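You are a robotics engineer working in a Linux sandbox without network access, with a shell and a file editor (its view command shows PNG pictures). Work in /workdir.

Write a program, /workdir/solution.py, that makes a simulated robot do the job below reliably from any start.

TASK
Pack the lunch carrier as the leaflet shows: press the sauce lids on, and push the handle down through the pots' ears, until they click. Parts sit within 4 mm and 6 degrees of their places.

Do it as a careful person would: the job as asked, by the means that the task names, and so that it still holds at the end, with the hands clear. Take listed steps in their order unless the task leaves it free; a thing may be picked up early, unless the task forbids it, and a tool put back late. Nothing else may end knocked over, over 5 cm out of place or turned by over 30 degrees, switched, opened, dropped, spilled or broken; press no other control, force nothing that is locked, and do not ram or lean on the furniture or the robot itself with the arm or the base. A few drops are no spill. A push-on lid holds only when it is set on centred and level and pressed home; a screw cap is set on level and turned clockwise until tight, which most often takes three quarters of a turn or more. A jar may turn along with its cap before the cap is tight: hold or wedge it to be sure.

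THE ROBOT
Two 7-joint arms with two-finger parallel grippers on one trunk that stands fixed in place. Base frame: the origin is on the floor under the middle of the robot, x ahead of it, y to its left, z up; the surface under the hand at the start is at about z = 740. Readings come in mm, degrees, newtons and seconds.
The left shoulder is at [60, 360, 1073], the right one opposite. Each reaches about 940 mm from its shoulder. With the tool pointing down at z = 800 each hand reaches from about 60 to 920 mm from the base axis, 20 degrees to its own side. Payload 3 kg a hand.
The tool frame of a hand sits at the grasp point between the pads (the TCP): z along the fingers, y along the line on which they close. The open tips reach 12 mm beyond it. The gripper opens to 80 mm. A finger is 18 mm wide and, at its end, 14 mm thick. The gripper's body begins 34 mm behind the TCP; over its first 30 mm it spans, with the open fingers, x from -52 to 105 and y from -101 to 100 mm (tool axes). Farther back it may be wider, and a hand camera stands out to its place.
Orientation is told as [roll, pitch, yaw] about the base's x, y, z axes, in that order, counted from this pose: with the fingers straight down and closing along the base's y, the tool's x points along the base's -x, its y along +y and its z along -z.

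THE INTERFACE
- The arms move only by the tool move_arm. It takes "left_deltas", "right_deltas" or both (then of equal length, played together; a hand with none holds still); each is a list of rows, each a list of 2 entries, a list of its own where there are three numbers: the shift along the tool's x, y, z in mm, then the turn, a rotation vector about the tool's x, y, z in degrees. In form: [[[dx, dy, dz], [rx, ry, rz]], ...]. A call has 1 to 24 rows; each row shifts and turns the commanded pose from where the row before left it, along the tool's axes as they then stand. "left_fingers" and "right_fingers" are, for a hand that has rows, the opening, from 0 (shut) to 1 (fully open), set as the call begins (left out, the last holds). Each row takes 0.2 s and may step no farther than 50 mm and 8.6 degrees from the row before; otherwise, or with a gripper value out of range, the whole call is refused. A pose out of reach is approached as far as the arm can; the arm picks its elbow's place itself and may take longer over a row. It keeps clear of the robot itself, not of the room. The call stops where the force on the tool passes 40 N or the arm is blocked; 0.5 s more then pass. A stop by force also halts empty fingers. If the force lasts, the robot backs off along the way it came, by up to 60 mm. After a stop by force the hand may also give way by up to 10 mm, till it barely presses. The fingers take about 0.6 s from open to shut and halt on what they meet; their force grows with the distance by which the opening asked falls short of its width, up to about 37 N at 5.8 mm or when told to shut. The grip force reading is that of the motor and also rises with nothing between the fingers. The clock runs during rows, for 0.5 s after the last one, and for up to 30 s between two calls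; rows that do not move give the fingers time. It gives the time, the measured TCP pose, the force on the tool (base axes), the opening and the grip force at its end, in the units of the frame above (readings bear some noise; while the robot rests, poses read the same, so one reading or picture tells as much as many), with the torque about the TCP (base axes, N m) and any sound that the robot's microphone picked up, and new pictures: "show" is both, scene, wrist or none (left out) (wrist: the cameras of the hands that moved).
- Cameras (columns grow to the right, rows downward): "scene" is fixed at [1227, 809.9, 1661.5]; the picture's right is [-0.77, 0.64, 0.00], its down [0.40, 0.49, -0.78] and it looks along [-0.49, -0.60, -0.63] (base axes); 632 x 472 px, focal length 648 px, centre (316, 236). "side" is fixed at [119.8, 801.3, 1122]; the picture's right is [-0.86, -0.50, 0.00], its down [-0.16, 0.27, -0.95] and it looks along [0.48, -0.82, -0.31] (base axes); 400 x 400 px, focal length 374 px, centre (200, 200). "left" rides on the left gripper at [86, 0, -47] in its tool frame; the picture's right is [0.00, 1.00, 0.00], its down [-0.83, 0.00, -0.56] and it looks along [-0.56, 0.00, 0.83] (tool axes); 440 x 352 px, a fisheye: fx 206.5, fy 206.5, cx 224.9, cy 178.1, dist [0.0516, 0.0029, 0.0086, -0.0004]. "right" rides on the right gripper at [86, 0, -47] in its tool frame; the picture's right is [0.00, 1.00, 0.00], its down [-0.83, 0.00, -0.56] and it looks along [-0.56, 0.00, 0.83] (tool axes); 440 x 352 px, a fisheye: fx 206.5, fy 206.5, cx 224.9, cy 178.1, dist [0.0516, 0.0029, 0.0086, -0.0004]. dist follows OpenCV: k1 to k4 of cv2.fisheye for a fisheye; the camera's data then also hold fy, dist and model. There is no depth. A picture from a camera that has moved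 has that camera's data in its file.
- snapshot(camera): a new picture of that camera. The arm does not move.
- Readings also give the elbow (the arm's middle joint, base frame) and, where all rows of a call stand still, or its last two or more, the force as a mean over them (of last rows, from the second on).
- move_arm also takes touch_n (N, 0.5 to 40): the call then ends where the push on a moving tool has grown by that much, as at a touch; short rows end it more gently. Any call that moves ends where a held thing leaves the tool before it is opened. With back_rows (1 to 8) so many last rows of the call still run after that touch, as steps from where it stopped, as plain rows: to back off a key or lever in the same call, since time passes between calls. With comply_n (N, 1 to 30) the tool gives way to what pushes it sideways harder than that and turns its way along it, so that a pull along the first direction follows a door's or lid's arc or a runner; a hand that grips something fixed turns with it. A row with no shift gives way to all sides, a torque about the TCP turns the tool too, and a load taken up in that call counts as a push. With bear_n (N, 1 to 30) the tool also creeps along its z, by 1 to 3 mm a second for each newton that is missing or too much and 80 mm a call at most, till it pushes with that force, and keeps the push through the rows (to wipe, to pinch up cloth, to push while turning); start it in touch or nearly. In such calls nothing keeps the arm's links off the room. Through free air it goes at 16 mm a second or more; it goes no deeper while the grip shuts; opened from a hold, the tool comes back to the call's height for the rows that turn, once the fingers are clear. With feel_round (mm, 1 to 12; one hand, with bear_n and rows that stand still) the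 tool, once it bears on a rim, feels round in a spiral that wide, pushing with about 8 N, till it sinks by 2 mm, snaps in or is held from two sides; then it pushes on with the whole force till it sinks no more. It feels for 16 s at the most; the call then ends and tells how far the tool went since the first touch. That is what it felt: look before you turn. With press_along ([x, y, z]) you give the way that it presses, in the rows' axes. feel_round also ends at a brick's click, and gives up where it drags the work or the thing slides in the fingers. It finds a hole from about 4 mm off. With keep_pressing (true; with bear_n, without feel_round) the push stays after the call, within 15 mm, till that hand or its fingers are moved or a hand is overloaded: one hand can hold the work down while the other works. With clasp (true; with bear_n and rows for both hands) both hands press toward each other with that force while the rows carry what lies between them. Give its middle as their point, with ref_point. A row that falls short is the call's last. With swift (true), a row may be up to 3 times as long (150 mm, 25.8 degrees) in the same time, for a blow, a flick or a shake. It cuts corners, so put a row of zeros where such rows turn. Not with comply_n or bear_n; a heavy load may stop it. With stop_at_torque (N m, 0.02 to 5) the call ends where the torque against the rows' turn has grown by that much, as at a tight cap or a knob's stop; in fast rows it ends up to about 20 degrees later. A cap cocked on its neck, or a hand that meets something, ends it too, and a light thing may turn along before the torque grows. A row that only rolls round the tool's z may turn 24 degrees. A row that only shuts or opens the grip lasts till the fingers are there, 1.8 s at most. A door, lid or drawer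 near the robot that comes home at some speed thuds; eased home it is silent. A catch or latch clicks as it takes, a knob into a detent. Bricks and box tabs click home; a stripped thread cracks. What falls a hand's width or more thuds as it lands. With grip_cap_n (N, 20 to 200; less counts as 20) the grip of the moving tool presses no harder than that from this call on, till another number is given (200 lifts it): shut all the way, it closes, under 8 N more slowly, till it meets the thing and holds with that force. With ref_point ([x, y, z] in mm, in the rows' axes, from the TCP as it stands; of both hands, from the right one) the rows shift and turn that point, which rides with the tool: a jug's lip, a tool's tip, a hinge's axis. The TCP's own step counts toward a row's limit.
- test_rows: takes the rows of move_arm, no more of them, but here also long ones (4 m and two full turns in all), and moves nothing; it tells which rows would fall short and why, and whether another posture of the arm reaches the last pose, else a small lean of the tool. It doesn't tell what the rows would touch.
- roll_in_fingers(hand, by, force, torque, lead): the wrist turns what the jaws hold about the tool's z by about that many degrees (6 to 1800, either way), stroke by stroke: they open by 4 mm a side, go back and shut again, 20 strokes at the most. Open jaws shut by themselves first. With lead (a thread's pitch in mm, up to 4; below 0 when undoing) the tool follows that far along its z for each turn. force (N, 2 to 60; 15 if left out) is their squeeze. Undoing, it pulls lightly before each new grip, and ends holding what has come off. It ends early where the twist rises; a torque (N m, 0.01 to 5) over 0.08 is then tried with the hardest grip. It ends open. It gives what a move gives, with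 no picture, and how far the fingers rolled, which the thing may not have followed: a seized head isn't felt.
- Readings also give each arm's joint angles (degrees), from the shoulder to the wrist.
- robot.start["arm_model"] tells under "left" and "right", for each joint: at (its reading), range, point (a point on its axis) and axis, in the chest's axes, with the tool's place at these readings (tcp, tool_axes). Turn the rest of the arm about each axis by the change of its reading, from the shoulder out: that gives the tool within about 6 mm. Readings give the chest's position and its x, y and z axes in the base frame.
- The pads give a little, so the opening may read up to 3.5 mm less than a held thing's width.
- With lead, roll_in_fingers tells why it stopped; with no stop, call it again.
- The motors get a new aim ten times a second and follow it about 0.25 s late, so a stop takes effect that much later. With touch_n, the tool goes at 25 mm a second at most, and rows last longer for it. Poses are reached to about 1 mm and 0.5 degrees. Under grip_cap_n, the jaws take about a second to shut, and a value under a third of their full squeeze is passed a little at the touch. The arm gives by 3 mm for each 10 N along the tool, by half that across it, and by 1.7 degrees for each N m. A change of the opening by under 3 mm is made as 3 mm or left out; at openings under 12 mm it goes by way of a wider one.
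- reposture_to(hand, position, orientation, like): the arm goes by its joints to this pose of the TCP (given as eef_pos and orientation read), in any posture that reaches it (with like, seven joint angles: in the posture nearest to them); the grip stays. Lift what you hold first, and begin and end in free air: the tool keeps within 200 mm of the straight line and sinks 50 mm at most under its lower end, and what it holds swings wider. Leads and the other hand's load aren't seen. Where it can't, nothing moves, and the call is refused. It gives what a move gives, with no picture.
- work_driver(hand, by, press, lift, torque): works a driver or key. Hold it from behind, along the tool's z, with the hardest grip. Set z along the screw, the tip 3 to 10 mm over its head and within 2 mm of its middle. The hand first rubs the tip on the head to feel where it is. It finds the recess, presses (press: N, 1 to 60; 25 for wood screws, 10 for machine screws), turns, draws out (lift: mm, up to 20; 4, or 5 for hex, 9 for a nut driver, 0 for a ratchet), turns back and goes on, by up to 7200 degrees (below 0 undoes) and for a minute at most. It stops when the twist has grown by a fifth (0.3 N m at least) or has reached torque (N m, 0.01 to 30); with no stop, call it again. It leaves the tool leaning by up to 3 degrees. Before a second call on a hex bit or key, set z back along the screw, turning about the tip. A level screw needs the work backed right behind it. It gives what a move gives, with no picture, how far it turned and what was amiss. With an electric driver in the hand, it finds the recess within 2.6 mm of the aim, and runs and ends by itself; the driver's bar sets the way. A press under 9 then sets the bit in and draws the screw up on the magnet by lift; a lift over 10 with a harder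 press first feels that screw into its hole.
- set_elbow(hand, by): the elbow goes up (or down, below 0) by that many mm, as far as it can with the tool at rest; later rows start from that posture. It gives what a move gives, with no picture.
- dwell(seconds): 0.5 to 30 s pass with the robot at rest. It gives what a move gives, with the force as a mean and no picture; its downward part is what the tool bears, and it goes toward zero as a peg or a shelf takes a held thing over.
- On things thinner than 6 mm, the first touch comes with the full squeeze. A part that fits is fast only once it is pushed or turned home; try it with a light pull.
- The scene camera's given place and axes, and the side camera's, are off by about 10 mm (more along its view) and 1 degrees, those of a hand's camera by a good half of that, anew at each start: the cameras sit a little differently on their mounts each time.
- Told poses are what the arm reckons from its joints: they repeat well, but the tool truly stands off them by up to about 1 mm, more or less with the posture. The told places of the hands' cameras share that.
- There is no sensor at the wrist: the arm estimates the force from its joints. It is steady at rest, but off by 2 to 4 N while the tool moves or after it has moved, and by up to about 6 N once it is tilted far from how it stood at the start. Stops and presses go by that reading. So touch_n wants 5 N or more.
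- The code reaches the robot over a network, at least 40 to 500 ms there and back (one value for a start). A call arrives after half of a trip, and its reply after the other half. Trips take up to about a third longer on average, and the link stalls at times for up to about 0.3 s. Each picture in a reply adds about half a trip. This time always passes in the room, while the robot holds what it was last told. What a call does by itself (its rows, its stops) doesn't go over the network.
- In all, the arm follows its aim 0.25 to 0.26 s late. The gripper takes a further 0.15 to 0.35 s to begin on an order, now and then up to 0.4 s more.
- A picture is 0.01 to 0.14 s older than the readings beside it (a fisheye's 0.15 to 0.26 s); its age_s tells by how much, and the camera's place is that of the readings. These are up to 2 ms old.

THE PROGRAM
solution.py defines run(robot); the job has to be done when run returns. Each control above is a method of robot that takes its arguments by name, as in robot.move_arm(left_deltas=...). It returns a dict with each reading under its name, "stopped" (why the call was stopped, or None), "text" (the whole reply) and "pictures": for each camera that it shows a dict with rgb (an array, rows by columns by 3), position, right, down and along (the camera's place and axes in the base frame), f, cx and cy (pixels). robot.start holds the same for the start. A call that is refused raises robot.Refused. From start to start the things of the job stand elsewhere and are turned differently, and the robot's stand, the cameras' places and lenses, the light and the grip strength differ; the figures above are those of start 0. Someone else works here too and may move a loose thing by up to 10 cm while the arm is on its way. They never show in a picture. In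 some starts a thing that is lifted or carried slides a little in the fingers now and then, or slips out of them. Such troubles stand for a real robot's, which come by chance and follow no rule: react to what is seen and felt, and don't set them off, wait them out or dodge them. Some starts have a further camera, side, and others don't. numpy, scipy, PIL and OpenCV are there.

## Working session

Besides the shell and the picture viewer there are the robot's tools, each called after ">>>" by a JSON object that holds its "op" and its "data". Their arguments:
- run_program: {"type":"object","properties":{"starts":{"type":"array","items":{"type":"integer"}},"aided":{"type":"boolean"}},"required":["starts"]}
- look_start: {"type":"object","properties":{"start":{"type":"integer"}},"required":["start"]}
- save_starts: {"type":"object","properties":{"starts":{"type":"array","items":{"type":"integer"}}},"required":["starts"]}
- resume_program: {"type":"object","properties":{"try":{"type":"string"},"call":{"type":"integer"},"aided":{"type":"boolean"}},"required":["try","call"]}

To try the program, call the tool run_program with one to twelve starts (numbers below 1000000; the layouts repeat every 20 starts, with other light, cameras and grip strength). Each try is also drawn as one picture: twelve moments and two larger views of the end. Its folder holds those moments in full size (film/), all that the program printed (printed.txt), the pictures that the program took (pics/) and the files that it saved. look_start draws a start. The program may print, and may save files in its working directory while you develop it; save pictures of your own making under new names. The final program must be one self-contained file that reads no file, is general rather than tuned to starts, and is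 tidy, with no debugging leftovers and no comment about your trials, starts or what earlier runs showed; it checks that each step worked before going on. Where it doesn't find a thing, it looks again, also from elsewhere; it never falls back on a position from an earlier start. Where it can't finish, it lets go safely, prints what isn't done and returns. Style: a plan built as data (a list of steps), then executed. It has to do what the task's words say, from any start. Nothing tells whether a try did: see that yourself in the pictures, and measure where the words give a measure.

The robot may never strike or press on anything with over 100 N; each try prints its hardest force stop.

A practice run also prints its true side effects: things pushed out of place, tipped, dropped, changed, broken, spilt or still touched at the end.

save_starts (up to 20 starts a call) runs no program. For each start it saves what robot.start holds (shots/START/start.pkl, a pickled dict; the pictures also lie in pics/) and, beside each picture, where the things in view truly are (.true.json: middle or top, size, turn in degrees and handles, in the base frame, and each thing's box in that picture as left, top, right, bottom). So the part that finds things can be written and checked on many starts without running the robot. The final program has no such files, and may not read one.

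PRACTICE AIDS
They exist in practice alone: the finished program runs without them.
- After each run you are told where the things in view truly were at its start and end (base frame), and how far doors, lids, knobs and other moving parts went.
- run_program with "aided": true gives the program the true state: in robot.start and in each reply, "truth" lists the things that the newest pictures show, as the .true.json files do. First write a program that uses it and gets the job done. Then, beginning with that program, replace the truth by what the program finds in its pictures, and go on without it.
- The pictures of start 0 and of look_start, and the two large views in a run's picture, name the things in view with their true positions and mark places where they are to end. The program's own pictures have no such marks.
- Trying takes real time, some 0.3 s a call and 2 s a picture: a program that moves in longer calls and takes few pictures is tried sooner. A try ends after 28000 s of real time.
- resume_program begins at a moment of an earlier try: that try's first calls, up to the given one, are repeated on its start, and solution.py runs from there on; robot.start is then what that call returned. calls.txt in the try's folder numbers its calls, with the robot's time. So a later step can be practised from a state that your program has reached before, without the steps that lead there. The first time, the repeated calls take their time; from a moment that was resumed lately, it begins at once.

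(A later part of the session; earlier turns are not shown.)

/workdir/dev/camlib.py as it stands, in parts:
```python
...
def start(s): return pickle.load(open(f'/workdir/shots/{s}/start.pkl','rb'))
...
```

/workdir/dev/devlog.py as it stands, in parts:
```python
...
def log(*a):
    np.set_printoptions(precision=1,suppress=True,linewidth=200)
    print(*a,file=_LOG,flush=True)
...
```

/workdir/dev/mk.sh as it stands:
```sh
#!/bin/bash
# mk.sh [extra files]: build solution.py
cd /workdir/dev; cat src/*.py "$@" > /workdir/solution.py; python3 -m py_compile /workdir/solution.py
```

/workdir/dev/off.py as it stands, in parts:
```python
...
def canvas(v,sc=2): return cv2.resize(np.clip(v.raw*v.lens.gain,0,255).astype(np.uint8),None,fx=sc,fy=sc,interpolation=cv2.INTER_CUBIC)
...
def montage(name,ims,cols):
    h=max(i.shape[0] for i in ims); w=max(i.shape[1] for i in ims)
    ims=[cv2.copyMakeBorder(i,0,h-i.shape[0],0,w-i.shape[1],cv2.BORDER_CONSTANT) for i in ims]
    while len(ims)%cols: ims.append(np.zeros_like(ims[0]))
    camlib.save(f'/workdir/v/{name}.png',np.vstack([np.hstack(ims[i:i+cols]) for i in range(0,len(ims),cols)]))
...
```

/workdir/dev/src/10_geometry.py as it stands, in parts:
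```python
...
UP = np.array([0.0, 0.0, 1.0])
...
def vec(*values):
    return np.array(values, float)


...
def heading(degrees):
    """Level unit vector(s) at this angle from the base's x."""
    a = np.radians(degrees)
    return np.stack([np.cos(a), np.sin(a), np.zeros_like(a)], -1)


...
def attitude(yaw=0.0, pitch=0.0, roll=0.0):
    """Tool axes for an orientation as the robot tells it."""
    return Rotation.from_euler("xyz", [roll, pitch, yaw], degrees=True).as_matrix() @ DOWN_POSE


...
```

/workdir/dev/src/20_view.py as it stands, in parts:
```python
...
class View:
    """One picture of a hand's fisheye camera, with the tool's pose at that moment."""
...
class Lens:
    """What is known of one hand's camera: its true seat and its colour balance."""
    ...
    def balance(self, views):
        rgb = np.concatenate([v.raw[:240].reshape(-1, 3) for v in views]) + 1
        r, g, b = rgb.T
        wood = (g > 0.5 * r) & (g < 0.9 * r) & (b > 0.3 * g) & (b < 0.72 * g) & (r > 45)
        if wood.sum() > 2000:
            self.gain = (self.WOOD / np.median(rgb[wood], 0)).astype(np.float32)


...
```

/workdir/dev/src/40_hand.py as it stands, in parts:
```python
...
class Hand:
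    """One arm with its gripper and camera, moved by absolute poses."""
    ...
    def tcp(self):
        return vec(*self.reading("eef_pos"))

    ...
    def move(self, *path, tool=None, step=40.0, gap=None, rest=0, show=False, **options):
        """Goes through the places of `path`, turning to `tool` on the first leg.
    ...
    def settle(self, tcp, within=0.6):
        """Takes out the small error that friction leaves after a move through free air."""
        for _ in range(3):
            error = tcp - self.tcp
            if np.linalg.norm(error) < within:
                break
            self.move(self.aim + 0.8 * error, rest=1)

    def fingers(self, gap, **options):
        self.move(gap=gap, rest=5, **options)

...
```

>>> {"op": "run_program", "data": {"starts": [21,22,28,33,35,37], "aided": true}}

```text
start 21: the program ran to its end; ended at 190 s after 70 calls; force stops 0; side effects: none; picture: runs/006_start21/film.png
truly, at the start (base frame, mm): blue carrier pot middle [640.0, -100.0, 773.0], turned -90.0 degrees; yellow carrier pot middle [683.0, 75.0, 773.0], turned -90.0 degrees; green carrier pot middle [469.0, 10.0, 773.0], turned 89.0 degrees; red carrier lid middle [751.0, 260.0, 763.0], turned 180.0 degrees; boiled potato middle [816.0, -444.0, 756.0], turned -4.0 degrees; corn cob slice middle [779.0, -367.0, 753.0], turned -13.0 degrees; boiled potato middle [718.0, -294.0, 764.0], turned -40.0 degrees; corn cob slice middle [550.0, -280.0, 761.0], turned 88.0 degrees; boiled potato middle [647.0, -225.0, 764.0], turned 10.0 degrees; corn cob slice middle [499.0, -195.0, 761.0], turned 28.0 degrees; boiled potato middle [646.0, -293.0, 764.0], turned 60.0 degrees; corn cob slice middle [491.0, -324.0, 761.0],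 turned 170.0 degrees; chilli sauce cup middle [526.0, 342.0, 759.0], turned -164.0 degrees; chilli sauce cup middle [560.0, 210.0, 762.0], turned -90.0 degrees; sauce cup lid middle [447.0, 331.0, 749.0], turned -49.0 degrees; sauce cup lid middle [629.0, 331.0, 752.0], turned 11.0 degrees
truly, at the end (base frame, mm): blue carrier pot middle [640.0, -100.0, 773.0], turned -90.0 degrees; yellow carrier pot middle [683.0, 75.0, 773.0], turned -90.0 degrees; green carrier pot middle [469.0, 10.0, 773.0], turned 89.0 degrees; red carrier lid middle [751.0, 260.0, 763.0], turned 180.0 degrees; boiled potato middle [816.0, -444.0, 756.0], turned -4.0 degrees; corn cob slice middle [779.0, -367.0, 753.0], turned -13.0 degrees; boiled potato middle [718.0, -294.0, 764.0], turned -40.0 degrees; corn cob slice middle [550.0, -280.0, 761.0], turned 88.0 degrees; boiled potato middle [647.0, -225.0, 764.0], turned 10.0 degrees; corn cob slice middle [499.0, -195.0, 761.0], turned 28.0 degrees; boiled potato middle [646.0, -293.0, 764.0], turned 60.0 degrees; corn cob slice middle [491.0, -324.0, 761.0], turned 170.0 degrees; chilli sauce cup middle [526.0, 342.0, 759.0], turned -164.0 degrees; chilli sauce cup middle [560.0, 210.0, 762.0], turned -90.0 degrees; sauce cup lid middle [447.0, 331.0, 749.0], turned -49.0 degrees; sauce cup lid middle [629.0, 331.0, 752.0], turned 11.0 degrees

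start 22: the program ran to its end; ended at 178 s after 72 calls; force stops 0; side effects: none; picture: runs/006_start22/film.png
truly, at the start (base frame, mm): blue carrier pot middle [678.0, -46.0, 773.0], turned 178.0 degrees; yellow carrier pot middle [682.0, 124.0, 773.0], turned -90.0 degrees; green carrier pot middle [521.0, 124.0, 773.0], turned -90.0 degrees; red carrier lid middle [752.0, 321.0, 763.0], turned 107.0 degrees; boiled potato middle [536.0, -274.0, 764.0], turned 166.0 degrees; corn cob slice middle [647.0, -204.0, 761.0], turned 160.0 degrees; boiled potato middle [717.0, -244.0, 764.0], turned -40.0 degrees; corn cob slice middle [633.0, -279.0, 761.0], turned 178.0 degrees; boiled potato middle [528.0, -55.0, 764.0], turned -2.0 degrees; corn cob slice middle [481.0, -219.0, 761.0], turned 91.0 degrees; boiled potato middle [818.0, -301.0, 756.0], turned -87.0 degrees; corn cob slice middle [763.0, -373.0, 759.0], turned 21.0 degrees; chilli sauce cup middle [560.0, 334.0, 762.0], turned -90.0 degrees; chilli sauce cup middle [549.0, 268.0, 762.0], turned 86.0 degrees; sauce cup lid middle [456.0, 371.0, 751.0], turned 2.0 degrees; sauce cup lid middle [464.0, 243.0, 752.0], turned -178.0 degrees
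truly, at the end (base frame, mm): blue carrier pot middle [678.0, -46.0, 773.0], turned 178.0 degrees; yellow carrier pot middle [682.0, 124.0, 773.0], turned -90.0 degrees; green carrier pot middle [521.0, 124.0, 773.0], turned -90.0 degrees; red carrier lid middle [752.0, 321.0, 763.0], turned 107.0 degrees; boiled potato middle [536.0, -274.0, 764.0], turned 166.0 degrees; corn cob slice middle [647.0, -204.0, 761.0], turned 160.0 degrees; boiled potato middle [717.0, -244.0, 764.0], turned -40.0 degrees; corn cob slice middle [633.0, -279.0, 761.0], turned 178.0 degrees; boiled potato middle [528.0, -55.0, 764.0], turned -2.0 degrees; corn cob slice middle [481.0, -219.0, 761.0], turned 91.0 degrees; boiled potato middle [818.0, -301.0, 756.0], turned -87.0 degrees; corn cob slice middle [763.0, -373.0, 759.0], turned 21.0 degrees; chilli sauce cup middle [560.0, 334.0, 762.0], turned -90.0 degrees; chilli sauce cup middle [549.0, 268.0, 762.0], turned 86.0 degrees; sauce cup lid middle [456.0, 371.0, 751.0], turned 2.0 degrees; sauce cup lid middle [464.0, 243.0, 752.0], turned -178.0 degrees

start 28: the program ran to its end; ended at 203 s after 73 calls; force stops 0; side effects: none; picture: runs/006_start28/film.png
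truly, at the start (base frame, mm): blue carrier pot middle [642.0, -269.0, 773.0], turned -90.0 degrees; yellow carrier pot middle [684.0, -94.0, 773.0], turned -90.0 degrees; green carrier pot middle [523.0, -95.0, 773.0], turned -90.0 degrees; red carrier lid middle [733.0, 157.0, 763.0], turned -47.0 degrees; boiled potato middle [785.0, -578.0, 756.0], turned 69.0 degrees; corn cob slice middle [563.0, -394.0, 761.0], turned -90.0 degrees; boiled potato middle [698.0, -479.0, 764.0], turned 116.0 degrees; corn cob slice middle [727.0, -392.0, 761.0], turned 64.0 degrees; boiled potato middle [531.0, -239.0, 764.0], turned 81.0 degrees; corn cob slice middle [491.0, -395.0, 761.0], turned -90.0 degrees; boiled potato middle [631.0, -466.0, 764.0], turned 39.0 degrees; corn cob slice middle [473.0, -504.0, 761.0], turned 179.0 degrees; chilli sauce cup middle [559.0, 116.0, 762.0], turned -90.0 degrees; chilli sauce cup middle [560.0, 41.0, 762.0], turned -90.0 degrees; sauce cup lid middle [477.0, 179.0, 749.0], turned 42.0 degrees; sauce cup lid middle [484.0, 86.0, 752.0], turned 132.0 degrees
truly, at the end (base frame, mm): blue carrier pot middle [642.0, -269.0, 773.0], turned -90.0 degrees; yellow carrier pot middle [684.0, -94.0, 773.0], turned -90.0 degrees; green carrier pot middle [523.0, -95.0, 773.0], turned -90.0 degrees; red carrier lid middle [733.0, 157.0, 763.0], turned -47.0 degrees; boiled potato middle [785.0, -578.0, 756.0], turned 69.0 degrees; corn cob slice middle [563.0, -394.0, 761.0], turned -90.0 degrees; boiled potato middle [698.0, -479.0, 764.0], turned 116.0 degrees; corn cob slice middle [727.0, -392.0, 761.0], turned 64.0 degrees; boiled potato middle [531.0, -239.0, 764.0], turned 81.0 degrees; corn cob slice middle [491.0, -395.0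, 761.0], turned -90.0 degrees; boiled potato middle [631.0, -466.0, 764.0], turned 39.0 degrees; corn cob slice middle [473.0, -504.0, 761.0], turned 179.0 degrees; chilli sauce cup middle [643.0, 97.0, 762.0], turned -95.0 degrees; chilli sauce cup middle [560.0, 41.0, 762.0], turned -90.0 degrees; sauce cup lid middle [477.0, 179.0, 749.0], turned 42.0 degrees; sauce cup lid middle [484.0, 86.0, 752.0], turned 132.0 degrees

start 33: the program ran to its end; ended at 199 s after 74 calls; force stops 0; side effects: none; picture: runs/006_start33/film.png
truly, at the start (base frame, mm): blue carrier pot middle [640.0, -150.0, 773.0], turned -90.0 degrees; yellow carrier pot middle [683.0, 25.0, 773.0], turned -90.0 degrees; green carrier pot middle [522.0, 25.0, 773.0], turned -90.0 degrees; red carrier lid middle [773.0, 209.0, 762.0], turned -29.0 degrees; boiled potato middle [828.0, -447.0, 758.0], turned -169.0 degrees; corn cob slice middle [470.0, -429.0, 761.0], turned -4.0 degrees; boiled potato middle [736.0, -310.0, 764.0], turned -128.0 degrees; corn cob slice middle [558.0, -320.0, 761.0], turned -123.0 degrees; boiled potato middle [647.0, -275.0, 764.0], turned 10.0 degrees; corn cob slice middle [496.0, -245.0, 761.0], turned 53.0 degrees; boiled potato middle [646.0, -343.0, 764.0], turned 60.0 degrees; corn cob slice middle [474.0, -340.0, 761.0], turned -143.0 degrees; chilli sauce cup middle [564.0, 289.0, 759.0], turned -22.0 degrees; chilli sauce cup middle [560.0, 160.0, 762.0], turned -90.0 degrees; sauce cup lid middle [468.0, 277.0, 752.0], turned 80.0 degrees; sauce cup lid middle [478.0, 176.0, 752.0], turned 140.0 degrees
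truly, at the end (base frame, mm): blue carrier pot middle [640.0, -150.0, 773.0], turned -90.0 degrees; yellow carrier pot middle [683.0, 25.0, 773.0], turned -90.0 degrees; green carrier pot middle [522.0, 25.0, 773.0], turned -90.0 degrees; red carrier lid middle [773.0, 209.0, 762.0], turned -29.0 degrees; boiled potato middle [828.0, -447.0, 758.0], turned -169.0 degrees; corn cob slice middle [470.0, -429.0, 761.0], turned -4.0 degrees; boiled potato middle [736.0, -310.0, 764.0], turned -128.0 degrees; corn cob slice middle [558.0, -320.0, 761.0], turned -123.0 degrees; boiled potato middle [647.0, -275.0, 764.0], turned 10.0 degrees; corn cob slice middle [496.0, -245.0, 761.0], turned 53.0 degrees; boiled potato middle [646.0, -343.0, 764.0], turned 60.0 degrees; corn cob slice middle [474.0, -340.0, 761.0], turned -143.0 degrees; chilli sauce cup middle [564.0, 289.0, 759.0], turned -22.0 degrees; chilli sauce cup middle [560.0, 160.0, 762.0], turned -90.0 degrees; sauce cup lid middle [468.0, 277.0, 752.0], turned 80.0 degrees; sauce cup lid middle [478.0, 176.0, 752.0], turned 140.0 degrees

start 35: the program ran to its end; ended at 190 s after 72 calls; force stops 0; side effects: none; picture: runs/006_start35/film.png
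truly, at the start (base frame, mm): blue carrier pot middle [640.0, -50.0, 773.0], turned -90.0 degrees; yellow carrier pot middle [683.0, 125.0, 773.0], turned -90.0 degrees; green carrier pot middle [522.0, 125.0, 773.0], turned -90.0 degrees; red carrier lid middle [748.0, 370.0, 763.0], turned -25.0 degrees; boiled potato middle [718.0, -176.0, 764.0], turned -90.0 degrees; corn cob slice middle [554.0, -279.0, 761.0], turned -92.0 degrees; boiled potato middle [718.0, -243.0, 764.0], turned -40.0 degrees; corn cob slice middle [771.0, -336.0, 757.0], turned -61.0 degrees; boiled potato middle [620.0, -170.0, 764.0], turned -59.0 degrees; corn cob slice middle [488.0, -175.0, 761.0], turned -90.0 degrees; boiled potato middle [646.0, -242.0, 764.0], turned 60.0 degrees; corn cob slice middle [488.0, -243.0, 761.0], turned -90.0 degrees; chilli sauce cup middle [566.0, 393.0, 758.0], turned -6.0 degrees; chilli sauce cup middle [555.0, 301.0, 762.0], turned -161.0 degrees; sauce cup lid middle [495.0, 396.0, 749.0], turned -169.0 degrees; sauce cup lid middle [440.0, 262.0, 752.0], turned -125.0 degrees
truly, at the end (base frame, mm): blue carrier pot middle [640.0, -50.0, 773.0], turned -90.0 degrees; yellow carrier pot middle [683.0, 125.0, 773.0], turned -90.0 degrees; green carrier pot middle [522.0, 125.0, 773.0], turned -90.0 degrees; red carrier lid middle [748.0, 370.0, 763.0], turned -25.0 degrees; boiled potato middle [718.0, -176.0, 764.0], turned -90.0 degrees; corn cob slice middle [554.0, -279.0, 761.0], turned -92.0 degrees; boiled potato middle [718.0, -243.0, 764.0], turned -40.0 degrees; corn cob slice middle [771.0, -336.0, 757.0], turned -61.0 degrees; boiled potato middle [620.0, -170.0, 764.0], turned -59.0 degrees; corn cob slice middle [488.0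, -175.0, 761.0], turned -90.0 degrees; boiled potato middle [646.0, -242.0, 764.0], turned 60.0 degrees; corn cob slice middle [488.0, -243.0, 761.0], turned -90.0 degrees; chilli sauce cup middle [566.0, 393.0, 758.0], turned -6.0 degrees; chilli sauce cup middle [555.0, 301.0, 762.0], turned -161.0 degrees; sauce cup lid middle [495.0, 396.0, 749.0], turned -169.0 degrees; sauce cup lid middle [440.0, 262.0, 752.0], turned -125.0 degrees

start 37: the program ran to its end; ended at 188 s after 73 calls; force stops 0; side effects: none; picture: runs/006_start37/film.png
truly, at the start (base frame, mm): blue carrier pot middle [587.0, -205.0, 773.0], turned -172.0 degrees; yellow carrier pot middle [684.0, -20.0, 773.0], turned -90.0 degrees; green carrier pot middle [490.0, -24.0, 773.0], turned -92.0 degrees; red carrier lid middle [739.0, 199.0, 763.0], turned 61.0 degrees; boiled potato middle [745.0, -312.0, 764.0], turned -22.0 degrees; corn cob slice middle [516.0, -395.0, 761.0], turned -146.0 degrees; boiled potato middle [741.0, -376.0, 764.0], turned -113.0 degrees; corn cob slice middle [477.0, -499.0, 761.0], turned 176.0 degrees; boiled potato middle [649.0, -321.0, 764.0], turned 10.0 degrees; corn cob slice middle [571.0, -327.0, 761.0], turned 130.0 degrees; boiled potato middle [623.0, -411.0, 764.0], turned -160.0 degrees; corn cob slice middle [777.0, -489.0, 757.0], turned -168.0 degrees; chilli sauce cup middle [551.0, 231.0, 762.0], turned -61.0 degrees; chilli sauce cup middle [560.0, 114.0, 762.0], turned -90.0 degrees; sauce cup lid middle [461.0, 215.0, 752.0], turned 60.0 degrees; sauce cup lid middle [485.0, 113.0, 752.0], turned -90.0 degrees
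truly, at the end (base frame, mm): blue carrier pot middle [587.0, -205.0, 773.0], turned -172.0 degrees; yellow carrier pot middle [684.0, -20.0, 773.0], turned -90.0 degrees; green carrier pot middle [490.0, -24.0, 773.0], turned -92.0 degrees; red carrier lid middle [739.0, 199.0, 763.0], turned 61.0 degrees; boiled potato middle [745.0, -312.0, 764.0], turned -22.0 degrees; corn cob slice middle [516.0, -395.0, 761.0], turned -146.0 degrees; boiled potato middle [741.0, -376.0, 764.0], turned -113.0 degrees; corn cob slice middle [477.0, -499.0, 761.0], turned 176.0 degrees; boiled potato middle [649.0, -321.0, 764.0], turned 10.0 degrees; corn cob slice middle [571.0, -327.0, 761.0], turned 130.0 degrees; boiled potato middle [623.0, -411.0, 764.0], turned -160.0 degrees; corn cob slice middle [777.0, -489.0, 757.0], turned -168.0 degrees; chilli sauce cup middle [551.0, 231.0, 762.0], turned -61.0 degrees; chilli sauce cup middle [560.0, 114.0, 762.0], turned -90.0 degrees; sauce cup lid middle [461.0, 215.0, 752.0], turned 60.0 degrees; sauce cup lid middle [485.0, 113.0, 752.0], turned -90.0 degrees
```

```bash
cd /workdir; ls runs; ls -la runs/006_start21 | head; grep -c TAG runs/006_start21/log.txt; sed -n 1,30p runs/006_start21/log.txt | cut -c1-200; ls runs/006_start21/pics | grep png | tr '\n' ' '
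```

```text
002_start14
003_start0
004_start0
004_start14
004_start3
004_start8
005_start0
006_start21
006_start22
006_start28
006_start33
006_start35
006_start37
total 1884
drwxr-xr-x  4 agent agent    4096 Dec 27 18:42 .
drwxr-xr-x 15 agent agent    4096 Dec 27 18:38 ..
-rw-r--r--  1 agent agent    1353 Jan  1  1970 calls.txt
drwxr-xr-x  2 agent agent    4096 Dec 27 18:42 film
-rw-r--r--  1 agent agent 1517091 Jan  1  1970 film.png
-rw-r--r--  1 agent agent    9090 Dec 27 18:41 log.txt
drwxr-xr-x  2 agent agent    4096 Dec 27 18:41 pics
-rw-r--r--  1 agent agent       0 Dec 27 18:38 printed.txt
-rw-r--r--  1 agent agent  358558 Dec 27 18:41 replies.pkl
48
TAG survey
   #1 r t2 n8  {'show': 'wrist'} [620.2, -139.5, 1010.2] [0.1, 14.8, 0.3] F [0.2, 0.9, 0.9] g 79.9 0.1
TAG survey
   #2 r t5 n11  {'show': 'wrist'} [620.1, -359.5, 1010.3] [-0.1, 15.1, 0.2] F [0.1, 2.2, -0.4] g 79.9 0.0
TAG survey
   #3 r t8 n11  {'show': 'wrist'} [620.4, -579.2, 1010.6] [-0.1, 15.1, 0.2] F [-1.3, 2.9, -1.1] g 79.9 0.1
TAG survey
   #4 l t12 n14  {'show': 'wrist'} [619.4, -19.3, 1009.7] [0.1, 14.7, 0.0] F [0.8, 0.9, 1.5] g 79.9 0.1
TAG survey
   #5 l t15 n10  {'show': 'wrist'} [619.8, 180.6, 1009.7] [0.1, 14.7, 0.0] F [0.9, -1.7, 0.7] g 79.9 0.1
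TAG survey
   #6 l t18 n10  {'show': 'wrist'} [619.7, 380.1, 1009.4] [0.1, 14.7, 0.0] F [-0.4, -1.7, 0.4] g 79.9 0.1
   #7 r t20 n7   [480.1, -519.3, 1040.2] [-0.4, -0.1, 0.2] F [-0.2, 1.7, -0.3] g 79.9 0.0
TAG cal 574.8373245286642 143.88344411132908
   #8 l t24 n16  {'show': 'wrist'} [570.4, -51.6, 956.3] [0.1, 0.0, 59.8] F [0.8, 1.3, -0.3] g 79.9 0.1
TAG cal 667.1087674342871 78.12369163144854
   #9 l t28 n16  {'show': 'wrist'} [619.2, -5.1, 943.7] [0.1, 25.1, 0.2] F [1.4, -1.2, 1.2] g 79.9 0.0
TAG cal 442.2838995053001 76.58478784976381
   #10 l t30 n10  {'show': 'wrist'} [543.6, 62.7, 941.2] [-25.2, 0.0, 0.1] F [0.6, -1.2, 1.0] g 79.9 0.1
TAG cal 441.16711866091066 85.40665070569958
   #11 l t33 n9  {'show': 'wrist'} [488.6, -4.7, 950.1] [0.0, -15.1, -0.1] F [0.8, 1.9, 1.0] g 79.9 0.0
TAG cal 526.5381332900279 6.212051279599649
   #12 l t37 n16  {'show': 'wrist'} [578.6, 46.3, 955.8] [0.1, -0.2, -70.0] F [-0.6, -0.3, 0.3] g 79.9 0.0
TAG cal 585.2600709276961 65.27060090178759
   #13 l t41 n14  {'show': 'wrist'} [637.8, 29.8, 956.3] [-0.1, 0.1, -139.9] F [-1.3, 1.5, 0.2] g 79.9 0.2
   #14 l t42 n1  {'fingers': 0.78} [637.8, 29.8, 956.4] [-0.1, 0.1, -139.9] F [-1.3, 1.3, 0.4] g 62.0 0.1
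TAG A chilli sauce cup [526. 342. 759.]
   #15 l t46 n17  {'show': 'wrist'} [525.3, 341.8, 909.1] [0.1, 0.1, -47.2] F [0.4, -1.0, 0.9] g 62.0 0.1
TAG B chilli sauce cup [526. 342. 759.]
   #16 l t49 n8  {'show': 'wrist'} [525.2, 342.1, 803.4] [0.1, 0.1, -47.3] F [0.6, -1.1, 2.3] g 62.0 0.0
000_left.png 000_right.png 000_scene.png 000_side.png 001_right.png 002_right.png 004_right.png 005_left.png 007_left.png 008_left.png 011_left.png 013_left.png 014_left.png 016_left.png 017_left.png 019_left.png 021_left.png 023_left.png 025_left.png 027_left.png 029_left.png 031_left.png 033_left.png 035_left.png 037_left.png 039_left.png 041_left.png 045_right.png 047_right.png 048_right.png 050_right.png 051_right.png 053_right.png 055_right.png 057_right.png 059_right.png 061_right.png 063_right.png 065_right.png 067_right.png 069_right.png 071_right.png 072_right.png 075_right.png 076_right.png 079_right.png 080_right.png 083_right.png 084_right.png 086_right.png 090_right.png 092_right.png 
```

```bash
cd /workdir/dev; cat > rec.py <<'E'
import glob, pickle, re, cv2, numpy as np
def load(run):
    run=glob.glob(f'/workdir/runs/*{run}')[-1] if not run.startswith('/') else run
    out=[]; f=open(run+'/replies.pkl','rb')
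    while True:
        try: out.append(pickle.load(f))
        except EOFError: break
    files={c:sorted(glob.glob(f'{run}/pics/*_{c}.png'),key=lambda p:int(p.split('/')[-1].split('_')[0])) for c in ('left','right','scene','side')}
    tags={}; tag=None
    for l in open(run+'/log.txt'):
        if l.startswith('TAG'): tag=l[4:].strip()
        m=re.match(r'\s+#(\d+)',l)
        if m: tags[int(m.group(1))]=tag
    for n,name,kw,r in out:
        r['tag']=tags.get(n); r['n']=n
        for c,p in (r.get('pictures') or {}).items():
            if files[c]:
                p['file']=files[c].pop(0); p['rgb']=cv2.imread(p['file'])[:,:,::-1].copy()
    return out
E
cat >> off.py <<'E'
import rec
def rviews(run):
    """-> truth at start, {hand: [views]}; views have .tag, .n, .truth"""
    R=rec.load(run); out={}
    for h in ('right','left'):
        L=Lens(); out[h]=[]
        for n,name,kw,r in R:
            if h in (r.get('pictures') or {}):
                ro,pi,ya=r[h+'_orientation']
                v=View(r['pictures'][h],vec(*r[h+'_eef_pos']),attitude(ya,pi,ro),r[h+'_finger_gap'],L); v.tag=r['tag'] or 'start'; v.n=n; v.truth=r.get('truth'); v.hand=h; out[h].append(v)
        L.balance(out[h][1:4])
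    return R[0][3].get('truth'),out
E
cat > q.py <<'E'
from off import *
ims=[]
for s in (21,22,28):
    T,V=rviews(f'006_start{s}')
    ims+=[canvas(v,.75) for h in V for v in V[h] if v.tag=='survey']
for s in (33,35,37):
    T,V=rviews(f'006_start{s}')
    ims+=[canvas(v,.75) for h in V for v in V[h] if v.tag=='survey']
montage('a',ims,6)
E
python3 q.py
```

```text
(no output)
```

View /workdir/v/a.png

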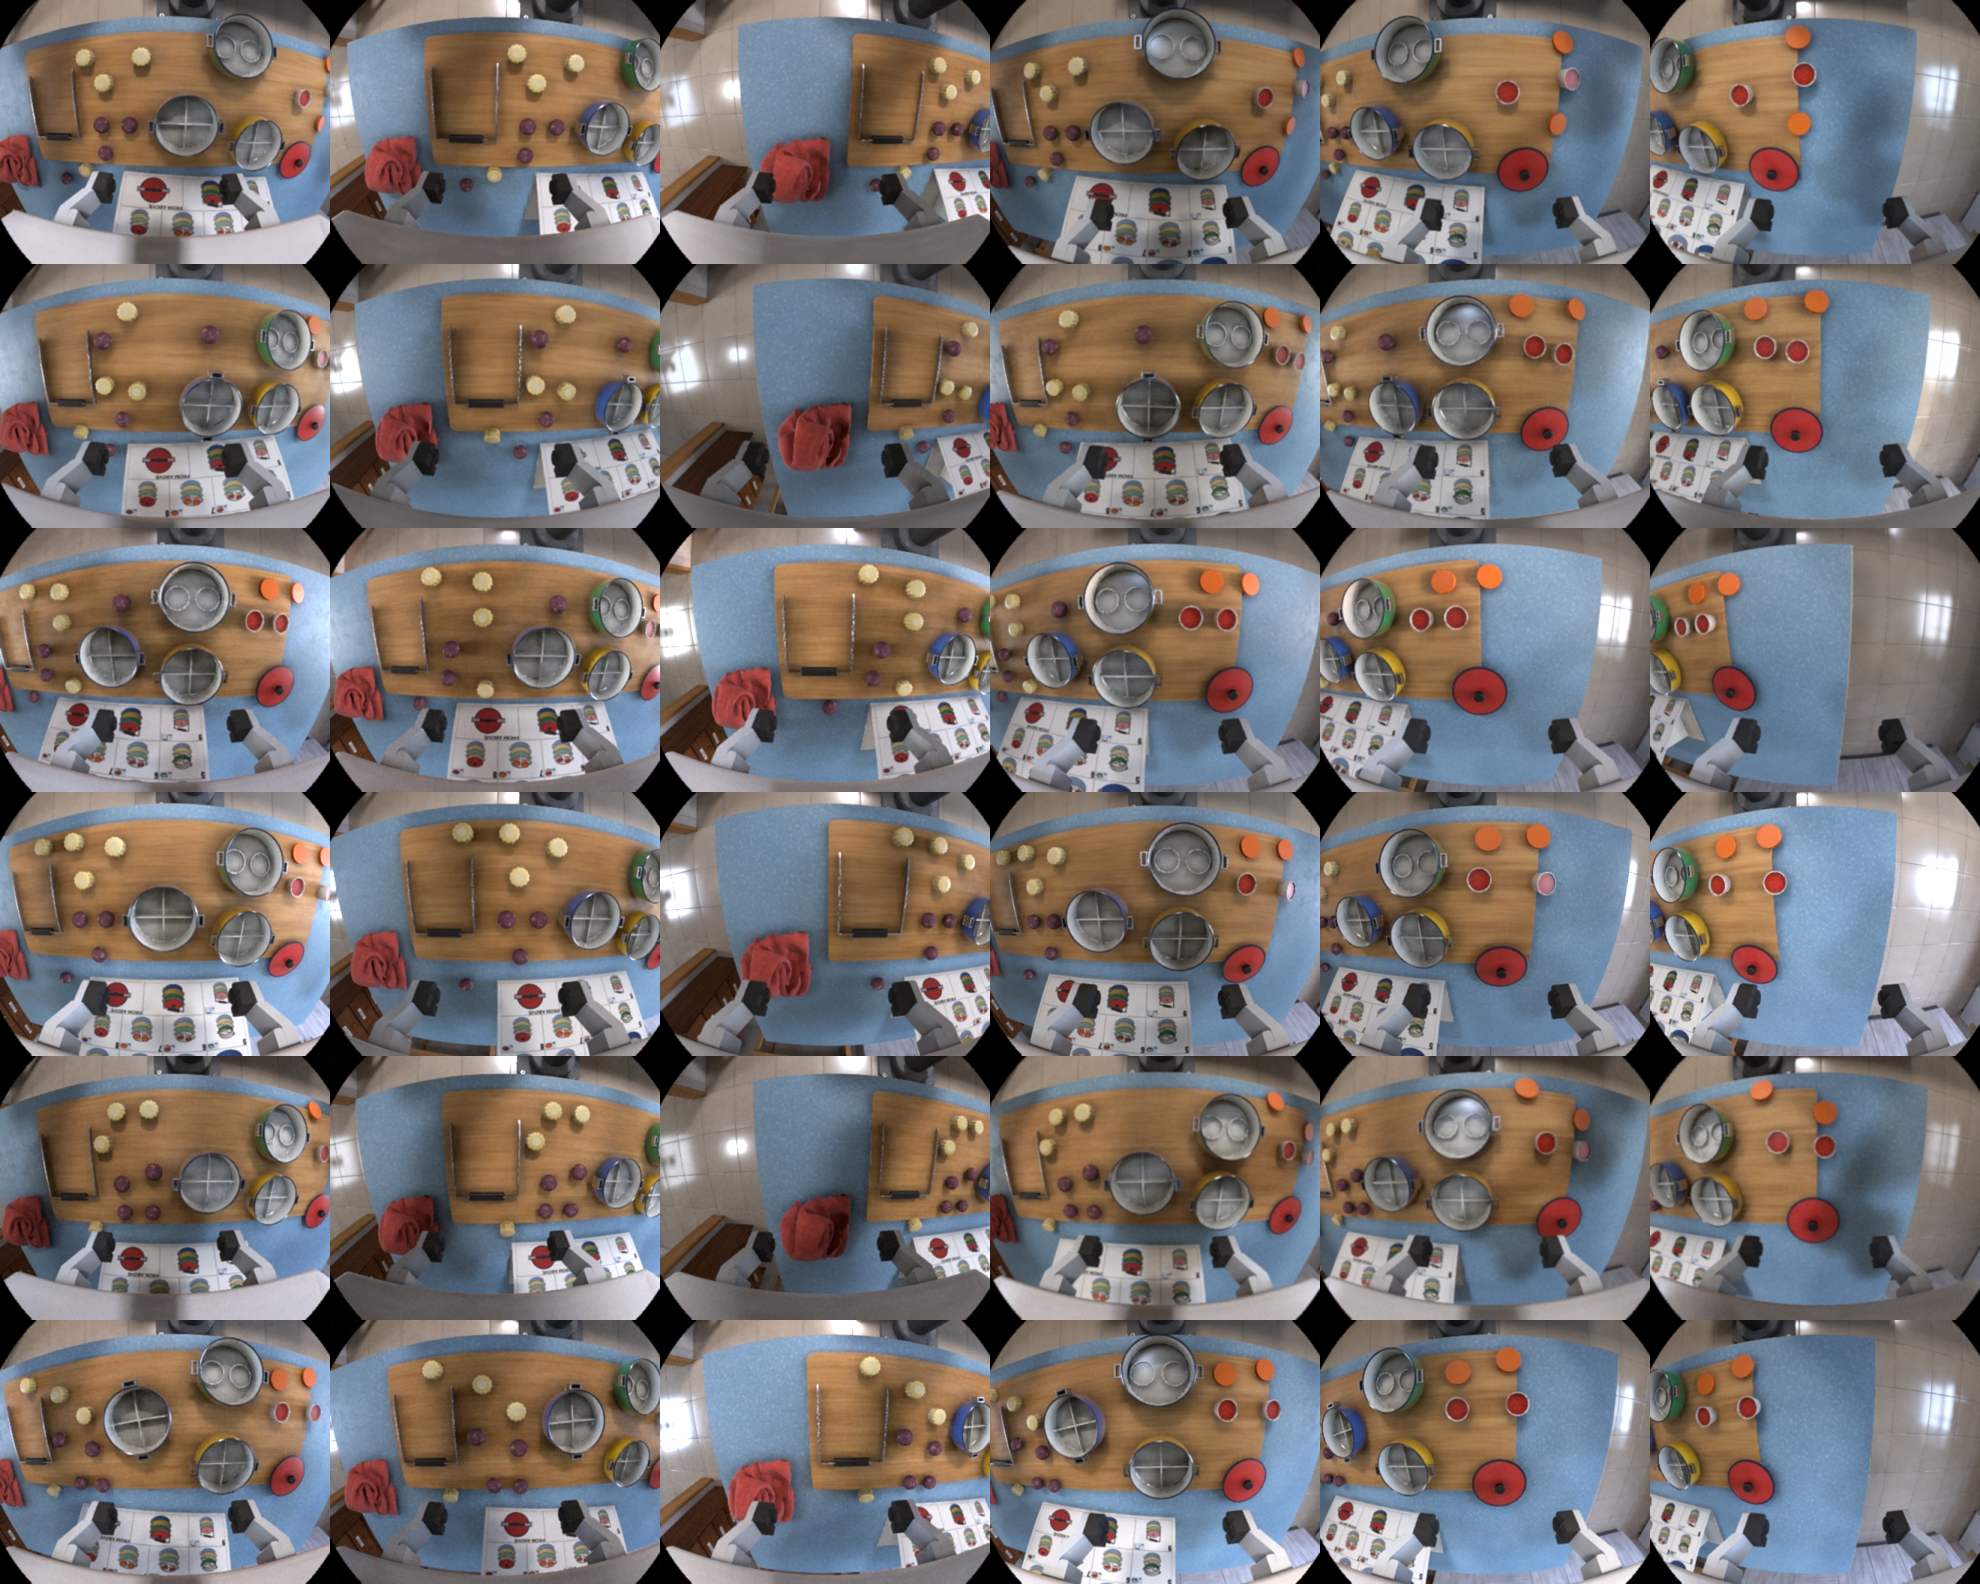

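```bash
cd /workdir/dev; cat > exp3.py <<'E'

def run(robot):
    sh={'reply':robot.start,'heard':0}
    R,L=Hand(robot,'right',sh),Hand(robot,'left',sh)
    def truth(name):
        r=robot.snapshot(camera='scene')
        return [t for t in r['truth'] if name in t['name']]
    def show(name):
        log('TRUTH',[(t['name'][:6],t['centre'],t['yaw'],t['tilt'],t['foot_top_z']) for t in truth(name)])
    T=robot.start['truth']
    get=lambda n:[vec(*t['centre']) for t in T if n in t['name']]
    B=get('blue')[0]
    L.move((480,520,1040))
    def pot(name,base):
        p=get(name)[0]; o=64.3*heading(-135); g=p+o; g[2]=798-8
        P=attitude(135)
        R.move([*R.aim[:2],960]); R.move([*g[:2],930],tool=P,gap=24); log('TAG pre',name); R.move(g+UP*35,show=True); R.settle(g+UP*35); R.move(g,step=15,rest=1); R.fingers(0,grip_cap_n=200)
        log('TAG held',name); R.move([*g[:2],base+42+45],show=True); show(name)
        t=B+o; t[2]=base+42
        log('TAG beside',name); R.move(t+UP*60+110*heading(-135+180)*-1*-1*0+P[:,1]*0+vec(0,0,0)+120*heading(45),show=True)
        R.move(t+UP*20,rest=1); R.settle(t+UP*20); show(name)
        R.move(t-UP*8,step=4,touch_n=7,rest=1); R.fingers(20); log('TAG placed',name); R.move(t+UP*90,show=True); show('pot')
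    pot('yellow',794)
    pot('green',840)
    R.move((480,-450,1040),tool=attitude(0))
    p=get('red')[0]; Q=attitude(0)
    L.move((*p[:2],900),tool=Q,gap=44); log('TAG pre red'); L.move((*p[:2],820),show=True); L.move((*p[:2],765),step=10,touch_n=6,rest=1)
    L.move(L.aim+UP*2); z=L.tcp[2]; L.fingers(0,grip_cap_n=200); log('TAG held red'); L.move((*p[:2],z+190),show=True); show('red')
    t=vec(*B[:2],z+138); L.move(t+UP*50); L.move(t+UP*20,rest=1); L.settle(t+UP*20); show('red')
    L.move(t-UP*8,step=4,touch_n=7,rest=1); L.fingers(40); log('TAG placed red'); L.move(t+UP*60,show=True); show('carrier')
    L.move((480,400,1040))
    y0=B[1]
    g=vec(683-22,y0-266.5,748+17); Q=attitude(0,35)
    R.move((*g[:2],900),tool=Q,gap=22); log('TAG pre handle'); R.move(g-Q[:,2]*50,show=True); R.move(g,step=10,touch_n=6,rest=1); R.fingers(0,grip_cap_n=200)
    log('TAG held handle'); R.move(g+UP*60,step=15,show=True); R.move((600,g[1],1000),show=True)
    Q=attitude(0,-55); R.move((600,g[1],1000),tool=Q,step=30,show=True)
    R.move((600,g[1],940),show=True)
    t=vec(B[0],B[1]+72.2,748+138+151+12)
    R.move((600,g[1],t[2]+40)); R.move(t+UP*40,show=True); R.move(t,show=True); show('carrier')
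E
./mk.sh exp3.py devlog.py
```

```text
(no output)
```

>>> {"op": "run_program", "data": {"starts": [0], "aided": true}}

```text
start 0: the program ran to its end; ended at 142 s after 66 calls; force stops 0; side effects: lunch handle is still touched; picture: runs/007_start0/film.png
truly, at the start (base frame, mm): blue carrier pot middle [640.0, -50.0, 773.0], turned -90.0 degrees; yellow carrier pot middle [683.0, 125.0, 773.0], turned -90.0 degrees; green carrier pot middle [522.0, 125.0, 773.0], turned -90.0 degrees; red carrier lid middle [727.0, 352.0, 763.0], turned 135.0 degrees; boiled potato middle [747.0, -167.0, 764.0], turned 87.0 degrees; corn cob slice middle [560.0, -175.0, 761.0], turned -90.0 degrees; boiled potato middle [821.0, -339.0, 756.0], turned 177.0 degrees; corn cob slice middle [738.0, -222.0, 761.0], turned 3.0 degrees; boiled potato middle [647.0, -175.0, 764.0], turned 10.0 degrees; corn cob slice middle [488.0, -175.0, 761.0], turned -90.0 degrees; boiled potato middle [468.0, -329.0, 764.0], turned 87.0 degrees; corn cob slice middle [488.0, -243.0, 761.0], turned -90.0 degrees; chilli sauce cup middle [560.0, 335.0, 762.0], turned -90.0 degrees; chilli sauce cup middle [560.0, 260.0, 762.0], turned -90.0 degrees; sauce cup lid middle [492.0, 397.0, 749.0], turned 92.0 degrees; sauce cup lid middle [449.0, 247.0, 752.0], turned -78.0 degrees
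truly, at the end (base frame, mm): blue carrier pot middle [640.0, -50.0, 773.0], turned -90.0 degrees; yellow carrier pot middle [639.0, -50.0, 818.0], turned -90.0 degrees; green carrier pot middle [640.0, -51.0, 863.0], turned -90.0 degrees; red carrier lid middle [640.0, -50.0, 898.0], turned 135.0 degrees; boiled potato middle [747.0, -167.0, 764.0], turned 87.0 degrees; corn cob slice middle [560.0, -175.0, 761.0], turned -90.0 degrees; boiled potato middle [821.0, -339.0, 756.0], turned 177.0 degrees; corn cob slice middle [738.0, -222.0, 761.0], turned 3.0 degrees; boiled potato middle [647.0, -175.0, 764.0], turned 10.0 degrees; corn cob slice middle [488.0, -175.0, 761.0], turned -90.0 degrees; boiled potato middle [468.0, -329.0, 764.0], turned 87.0 degrees; corn cob slice middle [488.0, -243.0, 761.0], turned -90.0 degrees; chilli sauce cup middle [560.0, 335.0, 762.0], turned -90.0 degrees; chilli sauce cup middle [560.0, 260.0, 762.0], turned -90.0 degrees; sauce cup lid middle [492.0, 397.0, 749.0], turned 92.0 degrees; sauce cup lid middle [449.0, 247.0, 752.0], turned -78.0 degrees
```

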